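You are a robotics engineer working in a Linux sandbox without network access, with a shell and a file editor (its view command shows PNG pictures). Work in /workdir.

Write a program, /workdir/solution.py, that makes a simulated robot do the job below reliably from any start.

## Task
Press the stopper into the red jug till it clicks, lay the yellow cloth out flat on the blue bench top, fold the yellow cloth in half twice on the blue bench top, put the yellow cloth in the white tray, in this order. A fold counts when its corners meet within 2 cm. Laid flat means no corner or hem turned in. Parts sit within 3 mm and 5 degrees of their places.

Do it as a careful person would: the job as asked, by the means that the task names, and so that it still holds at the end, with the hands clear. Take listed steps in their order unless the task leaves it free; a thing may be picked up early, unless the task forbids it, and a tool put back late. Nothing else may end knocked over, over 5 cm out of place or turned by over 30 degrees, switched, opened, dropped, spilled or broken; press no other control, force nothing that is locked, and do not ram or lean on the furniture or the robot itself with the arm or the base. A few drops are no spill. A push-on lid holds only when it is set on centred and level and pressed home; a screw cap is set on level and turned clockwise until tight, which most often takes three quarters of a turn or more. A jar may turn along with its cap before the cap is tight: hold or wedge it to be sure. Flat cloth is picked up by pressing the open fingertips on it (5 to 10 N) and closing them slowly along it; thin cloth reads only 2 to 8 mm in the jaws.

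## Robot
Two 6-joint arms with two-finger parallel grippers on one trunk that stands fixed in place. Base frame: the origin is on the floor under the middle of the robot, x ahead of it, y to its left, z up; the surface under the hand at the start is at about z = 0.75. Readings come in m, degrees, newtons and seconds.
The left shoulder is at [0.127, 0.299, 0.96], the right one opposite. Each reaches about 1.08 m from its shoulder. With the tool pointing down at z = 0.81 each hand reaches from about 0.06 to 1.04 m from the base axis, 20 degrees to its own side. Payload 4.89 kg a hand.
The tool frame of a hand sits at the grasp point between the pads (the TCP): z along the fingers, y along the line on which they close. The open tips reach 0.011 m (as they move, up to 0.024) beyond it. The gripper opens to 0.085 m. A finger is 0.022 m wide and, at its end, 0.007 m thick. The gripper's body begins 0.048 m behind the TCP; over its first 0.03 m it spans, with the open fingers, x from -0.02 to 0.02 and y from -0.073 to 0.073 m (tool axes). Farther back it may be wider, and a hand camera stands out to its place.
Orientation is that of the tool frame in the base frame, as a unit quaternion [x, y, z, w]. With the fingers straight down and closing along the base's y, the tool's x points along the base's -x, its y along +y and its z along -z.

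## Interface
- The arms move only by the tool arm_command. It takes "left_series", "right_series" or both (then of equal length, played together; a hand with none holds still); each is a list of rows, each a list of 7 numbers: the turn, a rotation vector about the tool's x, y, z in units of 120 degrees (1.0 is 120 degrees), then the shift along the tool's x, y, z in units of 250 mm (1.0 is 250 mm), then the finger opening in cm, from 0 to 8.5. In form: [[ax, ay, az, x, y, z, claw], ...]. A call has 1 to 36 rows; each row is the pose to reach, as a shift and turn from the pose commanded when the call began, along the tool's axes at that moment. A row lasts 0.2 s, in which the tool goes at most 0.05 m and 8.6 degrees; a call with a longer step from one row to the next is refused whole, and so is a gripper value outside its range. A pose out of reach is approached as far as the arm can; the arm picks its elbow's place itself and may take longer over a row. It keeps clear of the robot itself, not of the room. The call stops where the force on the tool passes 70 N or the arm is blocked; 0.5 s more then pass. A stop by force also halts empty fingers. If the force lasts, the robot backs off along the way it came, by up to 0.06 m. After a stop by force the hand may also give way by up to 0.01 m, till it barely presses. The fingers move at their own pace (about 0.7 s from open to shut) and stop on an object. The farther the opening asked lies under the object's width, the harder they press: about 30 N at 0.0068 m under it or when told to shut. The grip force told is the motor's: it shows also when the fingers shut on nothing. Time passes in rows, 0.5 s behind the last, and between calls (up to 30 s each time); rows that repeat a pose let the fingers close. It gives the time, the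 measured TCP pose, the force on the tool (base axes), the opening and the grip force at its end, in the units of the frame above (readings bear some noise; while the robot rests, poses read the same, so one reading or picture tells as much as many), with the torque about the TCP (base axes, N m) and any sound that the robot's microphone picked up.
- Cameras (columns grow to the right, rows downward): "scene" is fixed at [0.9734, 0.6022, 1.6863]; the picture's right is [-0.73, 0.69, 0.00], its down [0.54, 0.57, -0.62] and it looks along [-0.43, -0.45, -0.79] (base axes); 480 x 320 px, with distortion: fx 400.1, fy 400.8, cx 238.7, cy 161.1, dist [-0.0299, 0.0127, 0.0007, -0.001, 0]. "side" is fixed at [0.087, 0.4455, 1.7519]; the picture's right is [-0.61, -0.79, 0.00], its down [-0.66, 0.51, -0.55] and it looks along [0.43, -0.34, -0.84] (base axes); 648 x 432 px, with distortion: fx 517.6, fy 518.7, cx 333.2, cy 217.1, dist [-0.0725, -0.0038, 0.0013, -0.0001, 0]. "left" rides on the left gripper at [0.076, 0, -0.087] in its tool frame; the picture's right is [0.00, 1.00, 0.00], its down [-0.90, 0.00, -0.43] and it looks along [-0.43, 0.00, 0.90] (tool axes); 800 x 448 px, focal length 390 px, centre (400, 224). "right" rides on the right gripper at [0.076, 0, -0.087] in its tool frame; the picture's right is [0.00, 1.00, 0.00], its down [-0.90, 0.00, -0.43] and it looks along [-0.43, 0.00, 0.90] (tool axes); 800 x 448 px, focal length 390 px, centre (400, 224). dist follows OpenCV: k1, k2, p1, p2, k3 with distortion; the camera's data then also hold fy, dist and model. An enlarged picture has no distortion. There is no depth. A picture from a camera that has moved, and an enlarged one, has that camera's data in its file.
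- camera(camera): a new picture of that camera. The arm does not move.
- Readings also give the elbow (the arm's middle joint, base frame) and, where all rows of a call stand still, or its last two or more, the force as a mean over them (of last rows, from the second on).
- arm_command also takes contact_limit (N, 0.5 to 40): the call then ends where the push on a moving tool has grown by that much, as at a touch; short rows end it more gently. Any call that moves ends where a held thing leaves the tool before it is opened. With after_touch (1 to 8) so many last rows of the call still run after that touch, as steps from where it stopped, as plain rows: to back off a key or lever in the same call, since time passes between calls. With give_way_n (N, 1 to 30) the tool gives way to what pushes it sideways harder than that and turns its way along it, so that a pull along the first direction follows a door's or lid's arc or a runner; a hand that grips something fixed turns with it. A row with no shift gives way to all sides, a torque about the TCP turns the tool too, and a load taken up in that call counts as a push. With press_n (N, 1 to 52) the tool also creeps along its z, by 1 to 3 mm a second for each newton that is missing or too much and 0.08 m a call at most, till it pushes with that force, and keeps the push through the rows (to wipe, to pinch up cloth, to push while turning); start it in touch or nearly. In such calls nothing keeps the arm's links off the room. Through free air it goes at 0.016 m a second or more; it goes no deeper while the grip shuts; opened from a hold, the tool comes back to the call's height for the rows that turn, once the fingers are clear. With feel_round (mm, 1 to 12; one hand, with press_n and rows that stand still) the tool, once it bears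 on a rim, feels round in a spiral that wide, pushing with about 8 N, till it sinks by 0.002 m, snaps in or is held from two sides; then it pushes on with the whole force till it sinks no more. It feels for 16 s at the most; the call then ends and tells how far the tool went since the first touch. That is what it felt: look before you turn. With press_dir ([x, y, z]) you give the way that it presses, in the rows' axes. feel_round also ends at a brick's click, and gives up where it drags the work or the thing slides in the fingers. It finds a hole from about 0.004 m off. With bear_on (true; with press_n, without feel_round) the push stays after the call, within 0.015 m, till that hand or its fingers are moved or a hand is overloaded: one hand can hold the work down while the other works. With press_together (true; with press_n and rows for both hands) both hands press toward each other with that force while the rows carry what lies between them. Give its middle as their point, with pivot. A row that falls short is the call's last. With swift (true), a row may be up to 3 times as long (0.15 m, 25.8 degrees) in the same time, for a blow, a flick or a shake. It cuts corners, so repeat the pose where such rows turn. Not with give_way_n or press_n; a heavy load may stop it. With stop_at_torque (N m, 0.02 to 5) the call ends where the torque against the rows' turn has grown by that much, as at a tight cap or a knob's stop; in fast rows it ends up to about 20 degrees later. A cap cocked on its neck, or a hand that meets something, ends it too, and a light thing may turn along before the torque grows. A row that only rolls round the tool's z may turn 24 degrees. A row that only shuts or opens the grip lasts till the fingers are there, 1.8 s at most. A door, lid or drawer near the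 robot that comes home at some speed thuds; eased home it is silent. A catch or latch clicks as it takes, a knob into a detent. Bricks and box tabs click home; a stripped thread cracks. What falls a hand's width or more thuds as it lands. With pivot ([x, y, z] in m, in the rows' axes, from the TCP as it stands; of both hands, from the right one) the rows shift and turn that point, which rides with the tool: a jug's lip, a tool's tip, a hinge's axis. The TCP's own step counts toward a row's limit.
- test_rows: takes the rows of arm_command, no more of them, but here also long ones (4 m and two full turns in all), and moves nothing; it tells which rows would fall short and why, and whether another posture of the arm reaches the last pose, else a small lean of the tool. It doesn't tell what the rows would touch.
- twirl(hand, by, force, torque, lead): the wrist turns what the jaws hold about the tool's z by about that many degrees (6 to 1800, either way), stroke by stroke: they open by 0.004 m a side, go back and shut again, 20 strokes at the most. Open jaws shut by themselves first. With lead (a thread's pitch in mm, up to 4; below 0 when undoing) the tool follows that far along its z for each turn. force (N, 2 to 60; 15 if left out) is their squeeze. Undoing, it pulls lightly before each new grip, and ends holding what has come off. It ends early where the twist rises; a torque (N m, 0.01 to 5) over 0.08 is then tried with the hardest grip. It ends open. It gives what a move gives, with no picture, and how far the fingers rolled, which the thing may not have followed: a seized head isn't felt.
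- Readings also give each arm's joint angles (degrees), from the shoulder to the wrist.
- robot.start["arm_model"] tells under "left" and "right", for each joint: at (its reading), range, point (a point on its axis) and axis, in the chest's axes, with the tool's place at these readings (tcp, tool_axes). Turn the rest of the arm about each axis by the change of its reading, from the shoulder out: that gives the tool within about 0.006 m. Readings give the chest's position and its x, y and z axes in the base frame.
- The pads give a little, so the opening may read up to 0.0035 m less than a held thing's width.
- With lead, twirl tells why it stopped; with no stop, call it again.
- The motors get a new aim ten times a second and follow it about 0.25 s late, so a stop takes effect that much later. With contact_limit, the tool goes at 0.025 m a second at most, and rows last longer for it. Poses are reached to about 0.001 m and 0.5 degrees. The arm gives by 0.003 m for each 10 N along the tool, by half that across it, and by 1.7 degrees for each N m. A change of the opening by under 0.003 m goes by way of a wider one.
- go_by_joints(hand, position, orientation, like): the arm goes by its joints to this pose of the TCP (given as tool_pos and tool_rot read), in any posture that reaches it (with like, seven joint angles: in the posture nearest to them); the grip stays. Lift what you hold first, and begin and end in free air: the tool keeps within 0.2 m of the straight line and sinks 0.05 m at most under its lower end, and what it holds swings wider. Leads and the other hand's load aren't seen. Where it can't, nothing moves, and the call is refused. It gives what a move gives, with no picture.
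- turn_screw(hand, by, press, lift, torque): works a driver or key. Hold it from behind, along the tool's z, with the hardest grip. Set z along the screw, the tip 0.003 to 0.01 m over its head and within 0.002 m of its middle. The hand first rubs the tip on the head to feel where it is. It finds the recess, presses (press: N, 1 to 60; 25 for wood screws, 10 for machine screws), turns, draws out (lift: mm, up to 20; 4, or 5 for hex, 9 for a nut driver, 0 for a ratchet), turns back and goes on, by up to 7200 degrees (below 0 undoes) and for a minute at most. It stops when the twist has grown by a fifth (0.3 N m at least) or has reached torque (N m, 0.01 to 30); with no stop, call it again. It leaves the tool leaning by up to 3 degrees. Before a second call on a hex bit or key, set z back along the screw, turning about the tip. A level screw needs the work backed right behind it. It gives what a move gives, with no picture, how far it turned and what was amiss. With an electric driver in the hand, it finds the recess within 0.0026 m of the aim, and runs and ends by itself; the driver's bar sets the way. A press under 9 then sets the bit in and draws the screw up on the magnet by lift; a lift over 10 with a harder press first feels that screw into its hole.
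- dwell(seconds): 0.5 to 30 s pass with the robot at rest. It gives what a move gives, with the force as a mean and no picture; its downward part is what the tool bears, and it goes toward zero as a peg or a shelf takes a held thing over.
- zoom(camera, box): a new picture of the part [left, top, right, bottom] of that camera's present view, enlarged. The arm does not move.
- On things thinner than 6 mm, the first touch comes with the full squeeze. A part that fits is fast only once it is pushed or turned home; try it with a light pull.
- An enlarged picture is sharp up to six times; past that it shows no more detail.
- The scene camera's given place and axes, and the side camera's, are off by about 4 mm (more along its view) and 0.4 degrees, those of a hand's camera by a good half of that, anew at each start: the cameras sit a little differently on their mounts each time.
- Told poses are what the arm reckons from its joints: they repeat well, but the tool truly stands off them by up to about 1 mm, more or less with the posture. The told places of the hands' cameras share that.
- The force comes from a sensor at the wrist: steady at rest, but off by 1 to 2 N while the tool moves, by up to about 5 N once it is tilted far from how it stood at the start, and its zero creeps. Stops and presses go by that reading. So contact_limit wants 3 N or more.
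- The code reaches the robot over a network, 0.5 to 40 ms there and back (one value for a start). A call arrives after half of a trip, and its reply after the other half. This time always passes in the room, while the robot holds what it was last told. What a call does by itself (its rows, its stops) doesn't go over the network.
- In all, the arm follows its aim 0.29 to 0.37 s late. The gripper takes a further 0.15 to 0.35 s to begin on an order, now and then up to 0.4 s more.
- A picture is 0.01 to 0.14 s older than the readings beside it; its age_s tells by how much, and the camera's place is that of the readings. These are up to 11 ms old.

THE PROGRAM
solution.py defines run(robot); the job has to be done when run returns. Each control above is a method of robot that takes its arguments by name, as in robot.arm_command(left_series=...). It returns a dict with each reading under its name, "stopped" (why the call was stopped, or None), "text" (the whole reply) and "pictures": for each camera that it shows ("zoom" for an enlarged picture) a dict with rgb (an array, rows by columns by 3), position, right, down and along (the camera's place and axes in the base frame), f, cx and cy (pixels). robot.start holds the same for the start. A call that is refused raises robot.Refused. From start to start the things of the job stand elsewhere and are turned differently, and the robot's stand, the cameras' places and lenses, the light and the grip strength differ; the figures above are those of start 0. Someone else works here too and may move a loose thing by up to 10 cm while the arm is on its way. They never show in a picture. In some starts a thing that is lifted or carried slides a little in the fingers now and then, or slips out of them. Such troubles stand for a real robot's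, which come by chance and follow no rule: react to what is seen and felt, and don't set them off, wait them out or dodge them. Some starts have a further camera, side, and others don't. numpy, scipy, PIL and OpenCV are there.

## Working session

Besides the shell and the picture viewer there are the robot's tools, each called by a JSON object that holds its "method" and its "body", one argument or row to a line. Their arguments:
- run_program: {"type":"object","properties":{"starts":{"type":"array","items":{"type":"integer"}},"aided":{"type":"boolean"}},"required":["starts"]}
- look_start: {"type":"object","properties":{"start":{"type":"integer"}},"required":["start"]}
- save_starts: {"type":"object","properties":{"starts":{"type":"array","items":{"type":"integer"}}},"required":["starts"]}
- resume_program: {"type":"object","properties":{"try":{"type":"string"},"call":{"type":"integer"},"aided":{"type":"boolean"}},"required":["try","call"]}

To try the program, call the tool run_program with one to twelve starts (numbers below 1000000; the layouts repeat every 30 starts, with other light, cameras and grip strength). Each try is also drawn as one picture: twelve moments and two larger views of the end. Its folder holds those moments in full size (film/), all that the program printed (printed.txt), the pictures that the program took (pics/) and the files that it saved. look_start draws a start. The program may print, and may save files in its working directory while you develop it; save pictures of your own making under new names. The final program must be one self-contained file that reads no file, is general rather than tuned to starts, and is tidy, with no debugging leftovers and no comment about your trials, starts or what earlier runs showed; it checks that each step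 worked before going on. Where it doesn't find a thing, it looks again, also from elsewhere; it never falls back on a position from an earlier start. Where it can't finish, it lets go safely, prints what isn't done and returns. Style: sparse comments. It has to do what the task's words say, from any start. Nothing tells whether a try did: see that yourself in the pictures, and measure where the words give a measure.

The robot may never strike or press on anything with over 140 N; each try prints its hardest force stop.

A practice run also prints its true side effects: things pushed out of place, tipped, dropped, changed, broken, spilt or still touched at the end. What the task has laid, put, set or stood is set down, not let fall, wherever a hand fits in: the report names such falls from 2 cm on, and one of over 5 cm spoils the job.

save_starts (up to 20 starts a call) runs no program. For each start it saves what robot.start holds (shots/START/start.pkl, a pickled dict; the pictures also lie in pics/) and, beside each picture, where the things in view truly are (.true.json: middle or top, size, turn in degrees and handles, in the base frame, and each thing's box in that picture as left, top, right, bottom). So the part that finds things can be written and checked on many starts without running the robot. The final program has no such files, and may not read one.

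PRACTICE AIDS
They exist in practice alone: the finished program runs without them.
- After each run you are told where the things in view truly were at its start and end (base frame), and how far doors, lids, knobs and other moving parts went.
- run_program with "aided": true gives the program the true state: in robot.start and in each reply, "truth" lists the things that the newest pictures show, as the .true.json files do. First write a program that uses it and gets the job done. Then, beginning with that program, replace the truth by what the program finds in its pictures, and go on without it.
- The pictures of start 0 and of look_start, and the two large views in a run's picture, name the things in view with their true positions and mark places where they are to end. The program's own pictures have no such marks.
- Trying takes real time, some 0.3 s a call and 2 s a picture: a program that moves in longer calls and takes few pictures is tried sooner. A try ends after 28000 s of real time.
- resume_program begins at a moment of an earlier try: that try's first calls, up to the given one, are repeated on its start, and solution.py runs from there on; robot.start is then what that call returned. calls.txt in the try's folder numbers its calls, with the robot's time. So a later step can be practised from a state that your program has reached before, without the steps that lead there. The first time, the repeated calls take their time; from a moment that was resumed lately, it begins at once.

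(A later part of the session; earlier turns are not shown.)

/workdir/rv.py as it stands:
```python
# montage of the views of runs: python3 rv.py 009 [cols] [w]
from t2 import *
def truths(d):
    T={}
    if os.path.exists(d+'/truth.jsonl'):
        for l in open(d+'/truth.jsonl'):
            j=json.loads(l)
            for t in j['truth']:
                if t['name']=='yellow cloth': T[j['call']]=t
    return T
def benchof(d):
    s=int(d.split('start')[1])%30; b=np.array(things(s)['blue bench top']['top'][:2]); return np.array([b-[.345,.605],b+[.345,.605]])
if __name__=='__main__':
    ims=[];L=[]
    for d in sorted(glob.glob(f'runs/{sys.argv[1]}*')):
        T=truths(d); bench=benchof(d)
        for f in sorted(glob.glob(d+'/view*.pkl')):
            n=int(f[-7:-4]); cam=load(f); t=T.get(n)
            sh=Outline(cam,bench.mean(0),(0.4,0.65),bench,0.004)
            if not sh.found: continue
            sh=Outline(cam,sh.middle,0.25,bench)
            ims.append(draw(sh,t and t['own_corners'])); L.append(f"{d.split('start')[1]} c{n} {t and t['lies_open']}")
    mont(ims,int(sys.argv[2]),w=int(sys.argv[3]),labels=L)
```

```bash
cd /workdir && cat src/jug.py src/dbg.py src/e2.py src/e4h.py src/e4.py mk.sh
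```

```text
class Bench(Body):
    """Finds the things on the bench."""

    def __init__(self, robot):
        super().__init__(robot)
        self.views = []
        self.lens_error = np.zeros(2)
        self.stoppered = False

    def aside(self, hand):
        y = 0.5 if hand == "left" else max(self.bench[0, 1] + 0.15, -0.48)
        return np.array([0.46, y, JUG_TOP + 0.11]), (0, 0, 0), 8.5

    def survey(self, ahead=0.64, left=0.0):
        goals = {"left": (np.array([ahead, 0.27 + left, 1.2]), (0, -22), 8.5),
                 "right": (np.array([ahead, -0.14 + min(left, 0) / 2, 1.2]), (0, -22), 8.5)}
        self.travel({h: (self.within_reach(h, p, a), a, c) for h, (p, a, c) in goals.items()})
        self.views = [self.look(h) for h in HANDS]
        return self.views

    def search(self, find, what):
        """Looks from one place after another till find makes something of the pictures."""
        for place in (None, (0.64, 0), (0.52, 0.13), (0.76, 0.1), (0.52, -0.12), (0.76, -0.1)):
            try:
                views = self.views if place is None else self.survey(*place)
            except Unsafe:
                continue
            for cam in views:
                found = find(cam)
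                if found is not None:
                    return found
        raise Failed(f"the {what} was not found")

    def overview(self):
        first = [Cam(self.robot.start["pictures"][h], 8.5) for h in HANDS]
        self.bench = self.search(lambda cam: find_bench(first + self.views), "blue bench top")

        def tray(cam):
            found = find_tray(cam, self.bench)
            return found if found is not None and found[1].min() > 0.08 else None

        self.tray = self.search(tray, "white tray")


class JugWork(Bench):
    HAND = "left"

    def free_yaw(self, xy, z, claw, prefer=0.0):
        """The yaw nearest to the preferred one that leaves the most room at this place."""
        arm, options = self.arms[self.HAND], []
        for yaw in np.arange(-135, 136, 15.0):
            q = self.solve(self.HAND, at(xy, z), yaw)
            if q is not None:
                options.append((min(self.room(arm.spheres(q, claw)), 0.035) - 0.00005 * abs(yaw - prefer), yaw))
        if not options:
            raise Failed("the stopper is out of reach")
        return max(options)[1]

    def over_jug(self, xy, yaw):
        self.travel({self.HAND: (at(xy, JUG_TOP + 0.08), yaw, 8.5)})
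        return self.look(self.HAND)

    def find_neck(self, cam, near):
        if not self.stoppered:
            return find_mouth(cam, near)
        xy, score = find_stopper(cam, near, 0.13, JUG_TOP - STOPPER_H)
        return xy if score > 0.6 else None

    def locate_jug(self):
        """Looks at the mouth from two opposite sides, which also tells how the camera sits."""
        hand = self.HAND
        for _ in range(4):
            def red(cam):
                return max(filter(None, (find_red(c, self.bench) for c in self.views)), key=lambda f: f[1], default=None)

            guess = self.search(red, "red jug")[0]
            self.views, self.jug, self.handle = [], guess, None
            self.travel({hand: (at(guess, JUG_TOP + 0.08), -90, 8.5), "right": self.aside("right")})
            first = self.look(hand)
            mouth = self.find_neck(first, guess)
            if mouth is not None and norm(mouth - guess) > 0.035:
                first = self.over_jug(mouth, -90)
                mouth = self.find_neck(first, mouth)
            if mouth is None:
                continue
            second = self.over_jug(self.pos(hand)[:2] + 2 * (mouth - self.pos(hand)[:2]), 90)
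            again = self.find_neck(second, mouth)
            if again is not None and norm(again - mouth) < 0.016:
                self.jug = (mouth + again) / 2
                self.lens_error = turned((again - mouth) / 2, -90)
                self.handle = find_handle([first, second], self.jug)
                return
        raise Failed("the jug's mouth was not found")

    def seen_at(self, xy):
        return xy - turned(self.lens_error, self.attitude(self.HAND)[0])

    def stopper_in_view(self, cam):
        xy, score = find_stopper(cam, self.bench.mean(0), (self.bench[1] - self.bench[0]) / 2, bench=self.bench)
        return xy if score > 0.82 else None

    def take_stopper(self, xy):
        hand, grip_z = self.HAND, BENCH_Z + STOPPER_H + 0.001
        for _ in range(5):
            yaw = self.free_yaw(xy, grip_z, 7.5, self.attitude(hand)[0])
            self.travel({hand: (at(xy, BENCH_Z + 0.12), yaw, 7.5)})
            found, score = find_stopper(self.look(hand), xy, 0.12, bench=self.bench)
            if score < 0.8:
                self.views = []
                xy = self.search(self.stopper_in_view, "stopper")
                continue
            moved, xy = norm(found - xy) > 0.02, self.seen_at(found)
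            if moved:
                continue
            self.go({hand: (at(xy, grip_z + 0.04),)}, {hand: (at(xy, grip_z),), "step": 0.014})
            self.move(hand, claw=3.8)
            if abs(self.gap(hand) - 2 * STOPPER_R) < 0.005:
                return
            self.go({hand: (None, None, 7.5)}, {hand: (at(xy, BENCH_Z + 0.12),)})
        raise Failed("the stopper could not be picked up")

    def set_stopper(self):
        """Sets the held stopper into the mouth; False if it was lost on the way."""
        hand = self.HAND
        seat = self.pos(hand)[2] - BENCH_Z + MOUTH_Z - 0.004
        self.move(hand, at(self.pos(hand), seat + 0.08))
        for _ in range(4):
            if self.gap(hand) < STOPPER_R:
                return False
            self.move(hand, at(self.jug, seat + 0.08), rest=1, near="jug")
            mouth = find_mouth(self.look(hand), self.jug)
            self.log("mouth", None if mouth is None else self.seen_at(mouth) - self.jug)
            if mouth is None or norm(self.seen_at(mouth) - self.jug) < 0.003:
                break
            if norm(self.seen_at(mouth) - self.jug) > 0.008:
                self.handle = None
            self.jug = self.seen_at(mouth)
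        self.move(hand, at(self.jug, seat + 0.014), rest=1, near="jug")
        self.move(hand, at(self.jug, seat - 0.012), step=0.003, contact_limit=4, near="jug")
        self.log("touch", self.pos(hand)[2] - seat)
        self.move(hand, claw=6.5, near="jug")
        self.stoppered = True
        return True

    def push_stopper(self):
        """Presses on the stopper with the shut fingertips; True once it has clicked home."""
        hand = self.HAND
        self.go({hand: (at(self.jug, JUG_TOP + 0.04),)}, {hand: (None, None, 0.0)}, near="jug")
        heard = self.move(hand, at(self.jug, JUG_TOP + 0.012), step=0.004, contact_limit=4, near="jug")["text"]
        heard += self.move(hand, rows=5, press_n=25, near="jug")["text"]
        self.log("top", self.pos(hand)[2], "snap" in heard)
        self.move(hand, at(self.jug, JUG_TOP + 0.08), None, 8.5, near="jug")
        return "snap" in heard

    def move_jug(self, way):
        hand = self.HAND
        yaw = wrap(self.handle, 180)
        grip_z = BENCH_Z + 0.175
        self.over_jug(self.jug, yaw)
        self.move(hand, at(self.jug, grip_z), step=0.025, near="jug", rest=1)
        self.move(hand, claw=3.0, near="jug")
        self.go({hand: (at(self.jug, grip_z + 0.008),)}, *({hand: (at(xy, grip_z + 0.008),)} for xy in way), step=0.03, near="jug")
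        self.move(hand, at(way[-1], grip_z - 0.004), step=0.003, contact_limit=4, near="jug")
        self.log("jug down", self.pos(hand)[2] - grip_z)
        self.go({hand: (None, None, 8.5)}, {hand: (at(way[-1], JUG_TOP + 0.08),)}, near="jug")
        self.jug = np.array(way[-1])

    def park_jug(self):
        self.home = self.jug.copy()
        x = self.bench[0, 0] + 0.065
        self.move_jug([(min(x + 0.02, self.jug[0]), self.jug[1]), (x, self.bench[1, 1] - 0.07)])

import time as _time, pickle as _pickle, json as _json
_T0 = _time.time()
def truth(reply, name):
    for x in reply.get("truth") or []:
        if x["name"] == name: return x
def save(name, cams):
    one = lambda cam: dict(rgb=cam.rgb, position=cam.pos, right=cam.R[0], down=cam.R[1], along=cam.R[2], f=cam.K[0,0], fy=cam.K[1,1], cx=cam.K[0,2], cy=cam.K[1,2], dist=cam.dist, jaws=cam.jaws)
    _pickle.dump([one(c) for c in cams] if isinstance(cams, list) else one(cams), open(name + ".pkl", "wb"))
np.set_printoptions(precision=4, suppress=True, linewidth=200)
def _log(self, *a):
    with open("log.txt", "a") as f:
        print(f"[{self.now['time']:.1f} {_time.time()-_T0:.0f}s c{self.ncall}]", *a, file=f)
Body.log = _log
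Body.ncall = 0
_call = Body.call
def _call2(self, name, **args):
    r = _call(self, name, **args)
    self.ncall += 1
    extra = [l for l in r["text"].split("\n") if not l.startswith(("left_", "right_", "chest", "time", "left joints", "right joints"))]
    with open("log.txt", "a") as f:
        if name in ("camera", "zoom"):
            print(f"      c{self.ncall} {name} {args}", file=f)
        else:
            hs = [h for h in HANDS if h + "_series" in args]
            print(f"      c{self.ncall} t{r['time']:.1f}", {k: v for k, v in args.items() if "series" not in k}, *[f"{h[0]}:{len(args[h+'_series'])} p{self.pos(h)} a{angles(self.rot(h)).round(0)} f{self.force(h)} g{self.gap(h)} {r[h+'_gripper_force']}" for h in hs], [e[:170] for e in extra] or "", file=f)
    if r.get("truth"):
        with open("truth.jsonl", "a") as f: print(_json.dumps(dict(call=self.ncall, name=name, truth=r["truth"])), file=f)
    return r
Body.call = _call2
def guarded(f):
    def run(robot):
        import traceback
        try: f(robot)
        except Exception:
            open("log.txt", "a").write(traceback.format_exc()); print("EXC")
    return run
def resumed(robot, layout):
    st = _pickle.load(open(f"/workdir/shots/{layout}/start.pkl", "rb"))
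    class R:
        start = st
        Refused = robot.Refused
        def __getattr__(self, k): return getattr(robot, k)
    b = ClothWork(R())
    b.now = robot.start
    b.claw = {h: min(round(b.gap(h) * 100, 1), 8.5) if b.gap(h) > 0.01 else 0.0 for h in HANDS}
    return b

import os
@guarded
def run(robot):
    b = ClothWork(robot)
    b.overview()
    heap = max((Outline(c, b.bench.mean(0), (0.4, 0.65), b.bench, 0.002) for c in b.views), key=lambda s: s.area)
    st = b.search(b.stopper_in_view, "stopper")
    b.locate_jug()
    b.take_stopper(st)
    b.set_stopper(); b.push_stopper()
    if b.handle is None: b.locate_jug()
    b.park_jug()
    b.choose_site()
    b.log(b.bench, b.tray, b.site)
    rng = np.random.default_rng(int(robot.start["left_tool_pos"][0] * 1e4))
    b.rng = rng
    b.shut, b.pull = [(0.1, True), (0.18, True), (0.18, False), (0.26, False)][int(os.getcwd().split("start")[-1].split("/")[0]) % 4 if "start" in os.getcwd() else rng.integers(4)]
    shape = b.open_out(b.view(heap.middle), 11)
    b.fold(shape, False)
    shape = b.view(b.site)
    inset = rng.choice([0.01, 0.018])
    b.fold(shape, True, (inset, inset), rng.choice([9, 14]), rng.choice([4.0, 5.5]))
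    shape = b.view(b.site)
    b.stow(shape, np.array([-1.0, 0]), *[(0.024, 4.0), (0.035, 6.0)][rng.integers(2)])
    b.view(b.tray[0], "right", 0.2, 1.1)

def setup(robot, layout, jug):
    b = resumed(robot, layout)
    T = {}
    import glob
    for f in glob.glob(f'/workdir/shots/{layout}/pics/*.true.json'):
        for t in _json.load(open(f))['things']: T[t['name']] = t
    c = np.array(T['blue bench top']['top'][:2]); b.bench = np.array([c - [.345, .605], c + [.345, .605]])
    b.tray = (c + [-.13, -.32], np.array([.115, .115]), 0.0, True); b.jug = np.array(jug); b.stoppered = True
    b.shut, b.pull = 0.0, True
    b.choose_site()
    return b

def corners(b):
    return np.array(truth(b.now, "yellow cloth")["own_corners"])

def shots(b, hand, xy, out, name):
    """pictures of a corner from three sides"""
    for k, d in enumerate((-55, 0, 55)):
        o = turned(out, d)
        yaw = b.best_yaw(hand, turned(o, 90))
        for yaw in (wrap(bearing(o) - 180), wrap(bearing(o) - 180) + 360, wrap(bearing(o) - 180) - 360):
            g = {hand: (at(xy + 0.045 * o, TOUCH_Z + 0.02), yaw, 8.5)}
            if b.route(g):
                b.travel(g); save(f"shot{name}{k}", b.look(hand)); break

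@guarded
def run(robot):
    b = setup(robot, 26, (0.396, 0.564))
    sh = b.view(b.site); C = corners(b); q = sh.quad()
    hand = "right"; d = (1, -1)
    c = q[(q @ d).argmax()]; out = unit(c - q.mean(0))
    xy = c - 0.056 * out
    b.log("start", C[1], c, xy)
    b.travel({hand: (at(xy, TOUCH_Z + 0.05), b.best_yaw(hand, out), 0.0), "left": b.aside("left")})
    b.move(hand, at(xy, TOUCH_Z + 0.008), step=0.012)
    b.move(hand, rows=4, press_n=4)
    for k in range(6):
        b.move(hand, b.pos(hand) - at(out, 0) * 0.012, step=0.004, press_n=4)
        b.look("scene"); b.log(b.pos(hand), corners(b)[1])
    b.move(hand, b.pos(hand) + 0.06 * UP)
    sh = b.view(b.site); b.log(corners(b))
cd /workdir; cat src/base.py src/see.py src/shape.py src/arm.py src/body.py src/jug.py src/cloth.py "$@" > solution.py; python3 -m py_compile solution.py; date
```

```bash
cd /workdir && cat src/cloth.py
```

```text
TOUCH_Z = BENCH_Z + 0.025
JAWS = 4.0
SIGN = {"left": 1, "right": -1}


class ClothWork(JugWork):
    def __init__(self, robot):
        super().__init__(robot)
        self.chance = np.random.default_rng(0)
        self.hints, self.trailing = [], None

    def choose_site(self):
        self.tray_side = self.tray[0][1] + self.tray[1].max()
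        self.site = np.array([max(self.bench[0, 0] + 0.045, 0.5) + SIDE / 2, max(self.tray_side + 0.25, -0.02)])

    def view(self, middle, hand="left", half=0.32, z=1.2):
        other = HANDS[hand == "left"]
        p = self.within_reach(hand, at(middle + [-0.29 * (z - BENCH_Z), 0.02 * SIGN[hand]], z), 0)
        self.travel({hand: (p, (0, 0, 0), 8.5), other: self.aside(other)})
        cams = [self.look(hand)]
        shape = Outline(cams, middle, half, self.bench)
        for pitch in (16, -16):
            if not shape.found or ((shape.points[shape.cut, 0] - p[0] - 0.05) * pitch > 0).any():
                self.move(hand, p + [0.0016 * pitch, 0, 0.0017 * pitch], (0, pitch), rest=1)
                cams.append(self.look(hand))
                shape = Outline(cams, middle, half, self.bench)
        self.log("view", shape.area / SIDE ** 2, shape.found and (shape.whole, shape.middle))
        save(f"view{self.ncall:03d}", cams)
        return shape

    def best_yaw(self, hand, axis, turn=0.0):
        """Of the yaws that close the fingers along this axis, the one that suits the wrist now and after the turn."""
        best = -35 * SIGN[hand]
        options = wrap(bearing(axis) - 90, 180) + np.array([-180, 0, 180])
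        return min(options, key=lambda y: abs(y + turn - best) + 3 * max(abs(y - best) - 120, 0))

    def closer(self, hand, grip):
        """The grip, set right by a look from just above it; None if the cloth is not there."""
        cam = self.look(hand)
        save(f"hover{self.ncall:03d}{hand}", cam)
        shape = Outline(cam, grip["edge"], 0.08, self.bench, 0.0005)
        if not shape.found or norm(shape.nearest(grip["edge"]) - grip["edge"]) > 0.02:
            self.log("not there", hand)
            return None
        if "hem" in grip:
            tips = [i for i in shape.tips() if norm(shape.points[i] - grip["edge"]) < 0.015]
            if tips:
                new = shape.grip(max(tips, key=shape.cornerness), grip["hem"], True)
                offset = -turned(self.lens_error, self.attitude(hand)[0]) * (hand == self.HAND)
                self.log("closer", hand, new["edge"] - grip["edge"], new["xy"] - grip["xy"], offset, "tip", new["edge"] + offset)
                if norm(new["xy"] - grip["xy"]) < 0.015:
                    return dict(grip, xy=new["xy"] + offset)
        return grip

    def holding(self, hands):
        return [h for h in hands if self.gap(h) > 0.0009]

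    def hover(self, grips):
        return {h: (at(g["xy"], TOUCH_Z + 0.07), g["yaw"], g.get("jaws", JAWS)) for h, g in grips.items()}

    def pinch(self, grips, press=9):
        """Pinches the cloth up at these places; lets go again unless every hand has it."""
        self.travel(self.hover(grips))
        grips = {h: self.closer(h, g) for h, g in grips.items()}
        if None in grips.values():
            return False
        self.go({h: (at(g["xy"], TOUCH_Z + 0.03),) for h, g in grips.items()},
                {"step": 0.012, **{h: (at(g["xy"], TOUCH_Z + 0.006),) for h, g in grips.items()}})
        self.go({"rows": 4, **{h: () for h in grips}}, {"rows": 2, "ease": True, **{h: (None, None, self.shut) for h in grips}}, press_n=press)
        self.log("pinched", [(self.gap(h), self.now[h + "_gripper_force"]) for h in grips])
        self.go({"step": 0.015, **{h: (self.pos(h) + 0.04 * UP,) for h in grips}})
        self.log("lifted", [(self.gap(h), self.now[h + "_gripper_force"]) for h in grips], self.now["stopped"])
        for h in grips: save(f"held{self.ncall + 1:03d}{h}", self.look(h))
        if len(self.holding(grips)) == len(grips):
            return True
        self.go({"step": 0.015, **{h: (at(g["xy"], TOUCH_Z + 0.005),) for h, g in grips.items()}})
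        self.release(grips)
        return False

    def release(self, hands, jaws=JAWS, near=None):
        self.go({h: (None, None, jaws) for h in hands}, near=near)
        self.go({"step": 0.02, **{h: (self.pos(h) + 0.06 * UP,) for h in hands}}, near=near)

    def carry(self, *legs, **options):
        """Goes on to the last leg's end also if the cloth slips from a hand on the way."""
        if self.go(*legs, **options)["stopped"]:
            self.log("stopped", self.now["stopped"])
            self.go(legs[-1], **options)

    def trail(self, shape):
        """Lifts the cloth by one tip and draws it out along the bench."""
        hand = "left"
        for i in sorted(shape.tips(), key=lambda i: shape.cornerness(i) + self.chance.uniform(0, 0.2), reverse=True):
            inward = shape.inward(i)
            grip = dict(edge=shape.points[i], xy=shape.points[i] + 0.033 * inward, yaw=self.best_yaw(hand, inward))
            if self.route(self.hover({hand: grip}), [{hand: (at(grip["xy"], TOUCH_Z),)}]):
                break
        else:
            return False
        self.log("trail from", grip["xy"], shape.cornerness(i))
        if not self.pinch({hand: grip}):
            return False
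        end = self.within_reach(hand, at((self.site[0] - 0.02, self.site[1] - 0.13), TOUCH_Z + 0.06), 0)
        start = self.within_reach(hand, at(end[:2] + [0, 0.45], 1.19), 0)
        self.carry({hand: (self.within_reach(hand, at(grip["xy"], 1.1), grip["yaw"]),)}, {hand: (start, 0)},
                   {hand: (at(end, TOUCH_Z + 0.006),), "step": 0.03})
        self.release([hand])
        self.hints, self.trailing = [(end[:2], shape.cornerness(i))], np.array([0, 1.0])
        return True

    def drape(self, grips, middle, along, way, drop, least=0.0, height=0.004, lean=0):
        """Legs that hang the cloth between both hands, and a function for those that lay it down along the way."""
        line = grips["left"]["xy"] - grips["right"]["xy"]
        mid, turn = grips["right"]["xy"] + line / 2, wrap(bearing(along) - bearing(line))
        width = max(norm(line) - 0.005, least)
        end = middle + way * (drop / 2 - 0.01)
        hang, top = end - way * (drop + 0.055), TOUCH_Z + drop + 0.028
        final = {h: g["yaw"] + turn + g.get("twist", 0) for h, g in grips.items()}
        pitch = 30 * np.clip((hang[0] + abs(along[0]) * width / 2 + 0.4 * (top - 1.1) - 0.7) / 0.15, 0, 1)
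        rise = []
        for t in (0.25, 0.5, 0.75, 1):
            c, half = mid + (hang - mid) * t * t, turned(unit(line), turn * t) * width / 2
            z = TOUCH_Z + 0.04 + (top - TOUCH_Z - 0.04) * min(1, 1.4 * t)
            rise.append({h: (at(c + s * half, z), (grips[h]["yaw"] + (final[h] - grips[h]["yaw"]) * t, pitch * min(1, 1.6 * t)))
                         for h, s in SIGN.items()})

        def lay(width, shift=0.0):
            def both(xy, z, pitch):
                return {h: (at(xy + along * (s * width / 2 + shift), z), (final[h], pitch)) for h, s in SIGN.items()}

            last = max(lean * way[0], 150 * (end[0] - 0.84)) if end[0] > 0.84 else lean * way[0]
            return [both(hang, top, pitch), both(end - 0.015 * way, TOUCH_Z + max(height, 0.025), last), dict(both(end, TOUCH_Z + height, last), step=0.012)]

        return rise, lay, width

    def can_drape(self, grips, rise, lay, width):
        touch = {h: (at(g["xy"], TOUCH_Z),) for h, g in grips.items()}
        legs = lay(width)
        leave = {h: (legs[-1][h][0] + [0.01, 0, 0.07], None, JAWS) for h in HANDS}
        return self.route(self.hover(grips), [touch] + rise + legs + [leave])

    def stretch(self, widest):
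        """Draws the hands apart till the cloth is taut; how far apart they then are, or None."""
        line = self.pos("left") - self.pos("right")
        extra = unit(line) * (widest - norm(line)) / 2
        legs = {h: (self.pos(h) + s * extra,) for h, s in SIGN.items()}
        if len(self.holding(HANDS)) == 2 and self.safe(self.plan([legs])):
            self.go(legs, step=0.005, contact_limit=3)
            self.log("taut", self.now["stopped"], norm(self.pos("left") - self.pos("right")))
            return norm(self.pos("left") - self.pos("right"))

    def pairs(self, shape, doubt):
        """Pairs of outline points, the likeliest neighbouring corners first."""
        tips = shape.tips()
        rated = {i: -0.1 for i in np.flatnonzero(shape.angle(0.03) < 178)[::12] if not shape.cut[i]}
        rated.update({i: shape.cornerness(i) for i in tips})
        if len(tips):
            for xy, sure in self.hints:
                i = min(tips, key=lambda i: norm(shape.points[i] - xy))
                if norm(shape.points[i] - xy) < 0.06:
                    rated[i] = 0.7 * max(rated[i], sure)
            if self.trailing is not None:
                i = max(tips, key=lambda i: shape.points[i] @ self.trailing)
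                rated[i] = max(rated[i], 0.7)
        pairs = []
        luck = {i: self.chance.uniform(0, doubt) for i in rated}
        for i, j in ((i, j) for i in rated for j in rated if i < j):
            d = norm(shape.points[i] - shape.points[j])
            fresh = 0 if self.trailing is None else ((shape.points[i] + shape.points[j]) / 2 - shape.middle) @ self.trailing
            if 0.15 < d < 0.48:
                fit = 4 * max(SIDE - 0.02 - d, 0) + min(30 * max(d - SIDE - 0.02, 0), 1.5)
                pairs.append((rated[i] + rated[j] + rated[i] * rated[j] - fit + luck[i] + luck[j]
                              + fresh * (8 if shape.area > 0.7 * SIDE ** 2 else 2), i, j))
        return [(i, j, rated[i], rated[j]) if shape.points[i, 1] > shape.points[j, 1] else (j, i, rated[j], rated[i])
                for _, i, j in sorted(pairs, reverse=True)]

    def spread(self, shape, doubt, height, lean):
        """Hangs the cloth from two corners and lays it down so that the held hem is not turned over."""
        along = np.array([0, 1.0])
        for i, j, *sure in self.pairs(shape, doubt)[:30]:
            line = unit(shape.points[i] - shape.points[j])
            grips = {"left": shape.grip(i, -line), "right": shape.grip(j, line)}
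            turn = wrap(90 - bearing(grips["left"]["xy"] - grips["right"]["xy"]))
            lies = 0
            for h, g in grips.items():
                g["twist"] = wrap(-turn - bearing(g["axis"]), 180) * (1 if "hem" in g else 0.5)
                g["yaw"] = self.best_yaw(h, g["axis"], turn + g["twist"])
                lies += turned(g["axis"], turn)[0] * (2 if "hem" in g else 1)
            way = np.array([-1.0 if lies > 0 else 1.0, 0])
            rise, lay, width = self.drape(grips, self.site + 0.025 * way, along, way, SIDE - CELL, 0.24 if self.pull else 0.285, height, lean)
            if self.can_drape(grips, rise, lay, width):
                break
        else:
            return False
        self.log("spread", way, shape.points[i], shape.points[j], np.round(sure, 2), ["hem" in g for g in grips.values()])
        if not self.pinch(grips):
            return False
        self.carry(*rise)
        if self.pull: width = (self.stretch(0.44) or width) - 0.008
        self.look("scene")
        self.carry(*lay(width, max(0, self.tray_side + 0.08 + width / 2 - self.site[1])), step=0.03)
        self.hints, self.trailing = [(self.pos(h)[:2] + 0.03 * way, c) for h, c in zip(HANDS, sure)], -way
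        self.log("laid", [(self.gap(h), self.now[h + "_gripper_force"]) for h in grips])
        self.release(HANDS)
        return True

    def smooth(self, shape, way, length=0.065):
        """Presses on the two corners that lie this way and slides the cloth along, which draws out what is tucked under behind."""
        q = shape.quad()
        ends = dict(zip(HANDS, sorted(sorted(q, key=lambda p: p @ way)[2:], key=lambda p: -p[1])))
        line = unit(ends["left"] - ends["right"])
        way = turned(line, 90) * np.sign(turned(line, 90) @ way)
        starts = {h: ends[h] - 0.03 * way - 0.03 * s * line for h, s in SIGN.items()}
        goals = {h: starts[h] + length * way + 0.002 * s * line for h, s in SIGN.items()}
        for pitch in (0, 10, 20):
            tilt = {h: (bearing(line) - 90, pitch) for h in HANDS}
            back = 0.024 * np.array([np.sin(np.radians(pitch)), 0, 0])
            hover = {h: (at(starts[h], TOUCH_Z + 0.04) - back, tilt[h], 1.0) for h in HANDS}
            if self.route(hover, [{h: (at(goals[h], TOUCH_Z + z) - back,) for h in HANDS} for z in (0, 0.05)]):
                break
        else:
            return False
        self.log("smooth", way, pitch)
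        self.travel(hover)
        self.go({h: (at(starts[h], TOUCH_Z + 0.006) - back,) for h in HANDS}, step=0.012)
        self.go({"rows": 4, **{h: () for h in HANDS}}, {h: (at(goals[h], TOUCH_Z + 0.006) - back,) for h in HANDS}, step=0.012, press_n=4)
        self.go({h: (self.pos(h) + 0.05 * UP,) for h in HANDS}, step=0.02)
        return True

    def is_flat(self, shape):
        q = shape.quad()
        sides = norm(q - np.roll(q, 1, 0))
        gaps = np.array([norm(shape.points - c).min() for c in q])
        self.log("flat?", sides, gaps, shape.area / SIDE ** 2)
        return shape.whole and sides.min() > SIDE - 0.016 and gaps.max() < 0.009 and shape.area > 0.93 * SIDE ** 2

    def open_out(self, shape, tries):
        best, doubt, fresh = 0, 0.1, False
        self.trail(shape)
        for _ in range(tries):
            shape = self.view(self.site)
            if self.is_flat(shape):
                return shape
            doubt = 0.1 if shape.area > min(best + 0.05 * SIDE ** 2, 0.8 * SIDE ** 2) else doubt + 0.3
            best = max(best, shape.area)
            if fresh and shape.area > 0.8 * SIDE ** 2 and self.smooth(shape, self.trailing):
                fresh = False
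                continue
            v = self.rng.choice([0.03, 0.06]), self.rng.choice([0, 30])
            self.log("VAR", self.shut, *v)
            fresh = self.spread(shape, doubt, *v)
            if not fresh:
                self.log("no spread")
                if shape.area < 0.5 * SIDE ** 2 and doubt > 0.3:
                    self.trail(self.view(self.site))
        raise Failed("the cloth could not be laid flat")

    def fold(self, shape, second, insets=(0.016, 0.016), press=9, jaws=JAWS):
        """Pinches both ends of the middle line, lifts till the halves hang together and lays them down."""
        q = shape.quad()
        mids = (q + np.roll(q, 1, 0)) / 2
        lines = sorted([(mids[0], mids[2]), (mids[1], mids[3])], key=lambda l: norm(l[0] - l[1]) if second else abs(unit(l[0] - l[1])[0]))
        ends = dict(zip(HANDS, sorted(lines[0], key=lambda p: -p[1])))
        line = unit(ends["left"] - ends["right"])
        grips = {}
        for (h, s), inset in zip(SIGN.items(), insets):
            edge = shape.nearest(ends[h])
            grips[h] = dict(edge=edge, xy=ends[h] + line * ((edge - ends[h]) @ line - s * inset), jaws=jaws, yaw=bearing(line) - 90 - 90 * s)
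        for goal, side in ((g, s) for g in ((90, 60, 120) if second else (25, 155, 45, 135)) for s in (90, -90)):
            along = heading(goal)
            way = turned(along, side)
            rise, lay, width = self.drape(grips, self.site, along, way, SIDE / 2)
            if self.can_drape(grips, rise, lay, width):
                break
        else:
            self.log("no fold", self.why)
            return False
        self.log("fold", second, goal, way, ends, insets, press, jaws)
        if not self.pinch(grips, press):
            return False
        self.carry(*rise, step=0.03)
        self.look("scene")
        self.carry(*lay(width), step=0.025)
        self.release(HANDS)
        return True

    def stow(self, shape, spine_way, inset, jaws, press=9):
        hand = "right"
        q = shape.quad()
        mids = (q + np.roll(q, 1, 0)) / 2
        k = (mids @ spine_way).argmax()
        out = unit(mids[k] - mids[k - 2])
        middle, _, turn = self.tray[:3]
        way = min((heading(turn + a) for a in (0, 90, 180, 270)), key=lambda w: w[0])
        swing = wrap(bearing(way) - bearing(out))
        grip = dict(edge=shape.nearest(mids[k]), xy=mids[k] - inset * out, yaw=self.best_yaw(hand, out, swing), jaws=jaws)
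        self.log("stow", inset, jaws, grip)
        self.travel({"left": self.aside("left"), **self.hover({hand: grip})})
        if not self.pinch({hand: grip}, press):
            return False
        drop = SIDE / 2 - 0.01 - inset - jaws / 200
        end, hang = middle + way * (0.055 - inset + jaws / 200 - 0.01), middle - way * 0.105
        top, yaw = TOUCH_Z + drop + 0.065, grip["yaw"] + swing
        self.carry({hand: (at(grip["xy"], top),)}, {hand: (at(hang, top), yaw), "rest": 3}, step=0.03)
        self.look("scene")
        self.carry({hand: (at(hang + 0.012 * way, top - 0.045),)}, {hand: (at(end - 0.01 * way, TOUCH_Z + 0.03),)},
                   {hand: (at(end, TOUCH_Z + 0.012),), "step": 0.012}, step=0.02, near="tray")
        self.release([hand], 3.0, "tray")
        return True
```

```bash
cd /workdir && cat lib.py t8.py rv2.py; tail -1 runs/015_start26/truth.jsonl | python3 -c "
import sys,json
for t in json.loads(sys.stdin.read())['truth']: print(t)"; ls runs | tr '\n' ' '
```

```text
import pickle, cv2, numpy as np, glob, json, os, sys
exec(open('/workdir/src/base.py').read()); exec(open('/workdir/src/arm.py').read())
exec(open("/workdir/src/see.py").read()); exec(open("/workdir/src/shape.py").read())
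def load(p):
    d=pickle.load(open(p,'rb'))
    one=lambda d: Cam(d, d.get('jaws', 8.5 if d['rgb'].shape[1]==800 and abs(d['f']-390)<20 else None))
    return [one(x) for x in d] if isinstance(d,list) else one(d)
np.set_printoptions(precision=3,suppress=True,linewidth=200)
def start(s): return pickle.load(open(f'/workdir/shots/{s}/start.pkl','rb'))
def things(s):
    T={}
    for f in glob.glob(f'/workdir/shots/{s}/pics/*.true.json'):
        for t in json.load(open(f))['things']: T[t['name']]=t
    return T
def tri(cs,ps):
    A=np.zeros((3,3));b=np.zeros(3)
    for c,p in zip(cs,ps):
        r=c.rays(np.array(p,float)); M=np.eye(3)-np.outer(r,r); A+=M;b+=M@c.pos
    return np.linalg.solve(A,b)
def mont(ims, cols, out='/workdir/v/a.jpg', w=None, labels=None):
    ims=[i if i.ndim==3 else np.dstack([i]*3) for i in ims]
    if w: ims=[cv2.resize(i,(w,int(i.shape[0]*w/i.shape[1])),interpolation=cv2.INTER_AREA if i.shape[1]>w else cv2.INTER_CUBIC) for i in ims]
    H=max(i.shape[0] for i in ims); W=max(i.shape[1] for i in ims)
    rows=(len(ims)+cols-1)//cols
    M=np.zeros((rows*H,cols*W,3),np.uint8)
    for k,i in enumerate(ims):
        i=np.ascontiguousarray(i).copy()
        if labels: cv2.putText(i,str(labels[k]),(4,16),0,0.5,(255,255,255),1,cv2.LINE_AA)
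        M[k//cols*H:k//cols*H+i.shape[0],k%cols*W:k%cols*W+i.shape[1]]=i
    cv2.imwrite(out,M[:,:,::-1],[cv2.IMWRITE_JPEG_QUALITY,90])
from rv import *
# follow one own corner through a run: views and hovers
ims=[];L=[]
for run,n0,xy in eval(sys.argv[1]):
    d='runs/'+run; T=truths(d); C=np.array(T[n0]['own_corners']); k=(C[:,:2]@np.array(xy)).argmax()
    row=[]
    for f in sorted(glob.glob(d+'/view*.pkl')+glob.glob(d+'/hover*.pkl'),key=lambda f:''.join(c for c in os.path.basename(f) if c.isdigit())):
        n=int(''.join(c for c in os.path.basename(f) if c.isdigit())); t=T.get(n)
        if not t: continue
        p=np.array(t['own_corners'][k]); cam=load(f); hov='hover' in f
        if hov and norm(cam.pos[:2]-p[:2])>0.14: continue
        m=Map(cam,p,0.05,0.0005,0.755); im=np.ascontiguousarray(m.rgb.clip(0,255).astype(np.uint8))
        cv2.drawMarker(im,(100,100),(255,0,255),cv2.MARKER_CROSS,8)
        row.append((im,f"{run[9:]} {'H' if hov else 'v'}{n} z{(p[2]-.75)*1000:.0f}"))
    row=row[1:10]; row+=[(np.zeros_like(im),'')]*(9-len(row))
    ims+=[r[0] for r in row]; L+=[r[1] for r in row]
mont(ims,9,labels=L)
from rv import *
import re
def events(d):
    ev={}; cur=[]
    for l in open(d+'/log.txt'):
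        m=re.match(r'\[(\S+) \S+ c(\d+)\] (\S+) ?(.*)',l)
        if not m: continue
        if m[3]=='view': ev[int(m[2])]=cur; cur=[]
        else: cur.append((m[3],m[4].replace('np.float64','')))
    return ev
def tag(ev):
    t=''
    for k,r in ev:
        if k=='VAR': t+=r.replace('0.','.')+' '
        if k in('smooth','trail','fold','stow','stopped','untuck','comb'): t+=k[:4]+' '
        if k=='no': t+='NO '
    return t
if __name__=='__main__':
    ims=[];L=[];cols=int(sys.argv[2]); skip=int(sys.argv[4]) if len(sys.argv)>4 else 0
    for d in sorted(glob.glob(f'runs/{sys.argv[1]}*')):
        if len(sys.argv)>5 and d.split('start')[1] not in sys.argv[5].split(','): continue
        T=truths(d); bench=benchof(d); E=events(d); k=0
        for f in sorted(glob.glob(d+'/view*.pkl'))[skip:]:
            n=int(f[-7:-4]); cam=load(f); t=T.get(n)
            sh=Outline(cam,bench.mean(0),(0.4,0.65),bench,0.004)
            if not sh.found: continue
            m=Map(cam,sh.middle,0.23,0.001,0.752); im=np.ascontiguousarray(m.rgb.clip(0,255).astype(np.uint8))
            for p in t['own_corners'] if t else []: cv2.circle(im,tuple(int(v) for v in m.cell(np.array(p))[::-1]),5,(255,0,255),-1)
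            cv2.putText(im,tag(E.get(n,[])),(5,450),0,1.0,(255,255,255),2)
            ims.append(im); L.append(f"{d.split('start')[1]} c{n} {t and t['lies_open']}"); k+=1
        while k%cols: ims.append(np.zeros((10,10,3),np.uint8)); L.append(''); k+=1
    mont(ims,cols,w=int(sys.argv[3]),labels=L)
{'name': 'small red jug', 'centre': [0.398, 0.552, 0.842], 'size': [0.101, 0.072, 0.184], 'yaw': 99.0, 'tilt': 0, 'foot_top_z': [0.75, 0.934], 'handles': [[0.405, 0.506, 0.894]]}
{'name': 'small black stopper', 'centre': [0.396, 0.564, 0.931], 'size': [0.048, 0.048, 0.041], 'yaw': 180.0, 'tilt': 0, 'foot_top_z': [0.91, 0.951]}
{'name': 'yellow cloth', 'centre': [0.652, -0.082, 0.76], 'corners': [[0.836, -0.059, 0.751], [0.577, 0.019, 0.751], [0.521, -0.158, 0.756], [0.82, -0.113, 0.771]], 'top_z': 0.783, 'own_corners': [[0.538, -0.056, 0.752], [0.811, -0.09, 0.751], [0.577, 0.019, 0.751], [0.573, -0.018, 0.751]], 'lies_open': 0.36}
{'name': 'blue bench top', 'top': [0.675, 0.03, 0.75], 'size': [1.21, 0.69], 'yaw': -90.0}
{'name': 'tray', 'top': [0.545, -0.29, 0.754], 'size': [0.224, 0.224], 'yaw': -90.0}
{'name': 'white tray', 'centre': [0.545, -0.29, 0.766], 'size': [0.23, 0.23, 0.032], 'yaw': -90.0, 'tilt': 0, 'foot_top_z': [0.75, 0.782]}
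003_start0 004_start0 005_start0 005_start1 005_start11 005_start9 006_start30 006_start31 006_start33 006_start34 006_start35 006_start37 006_start38 006_start40 006_start44 006_start52 006_start54 006_start57 007_start31 007_start60 007_start63 007_start68 007_start70 007_start76 008_start14 008_start20 008_start22 008_start29 009_start14 009_start20 009_start22 009_start29 010_start22 011_start0 011_start1 011_start11 011_start12 011_start2 011_start22 011_start4 011_start7 012_start0 012_start1 012_start11 012_start12 012_start2 012_start22 012_start4 012_start7 013_start10 013_start13 013_start15 013_start16 013_start17 013_start18 013_start19 013_start21 013_start3 013_start5 013_start6 013_start8 014_start10 014_start18 014_start23 014_start24 014_start25 014_start26 014_start27 014_start28 014_start3 014_start5 014_start6 014_start8 015_start18 015_start23 015_start24 015_start25 015_start26 015_start27 015_start28 015_start3 015_start5 015_start6 015_start8 015_start9 016_start26 017_start26 
```

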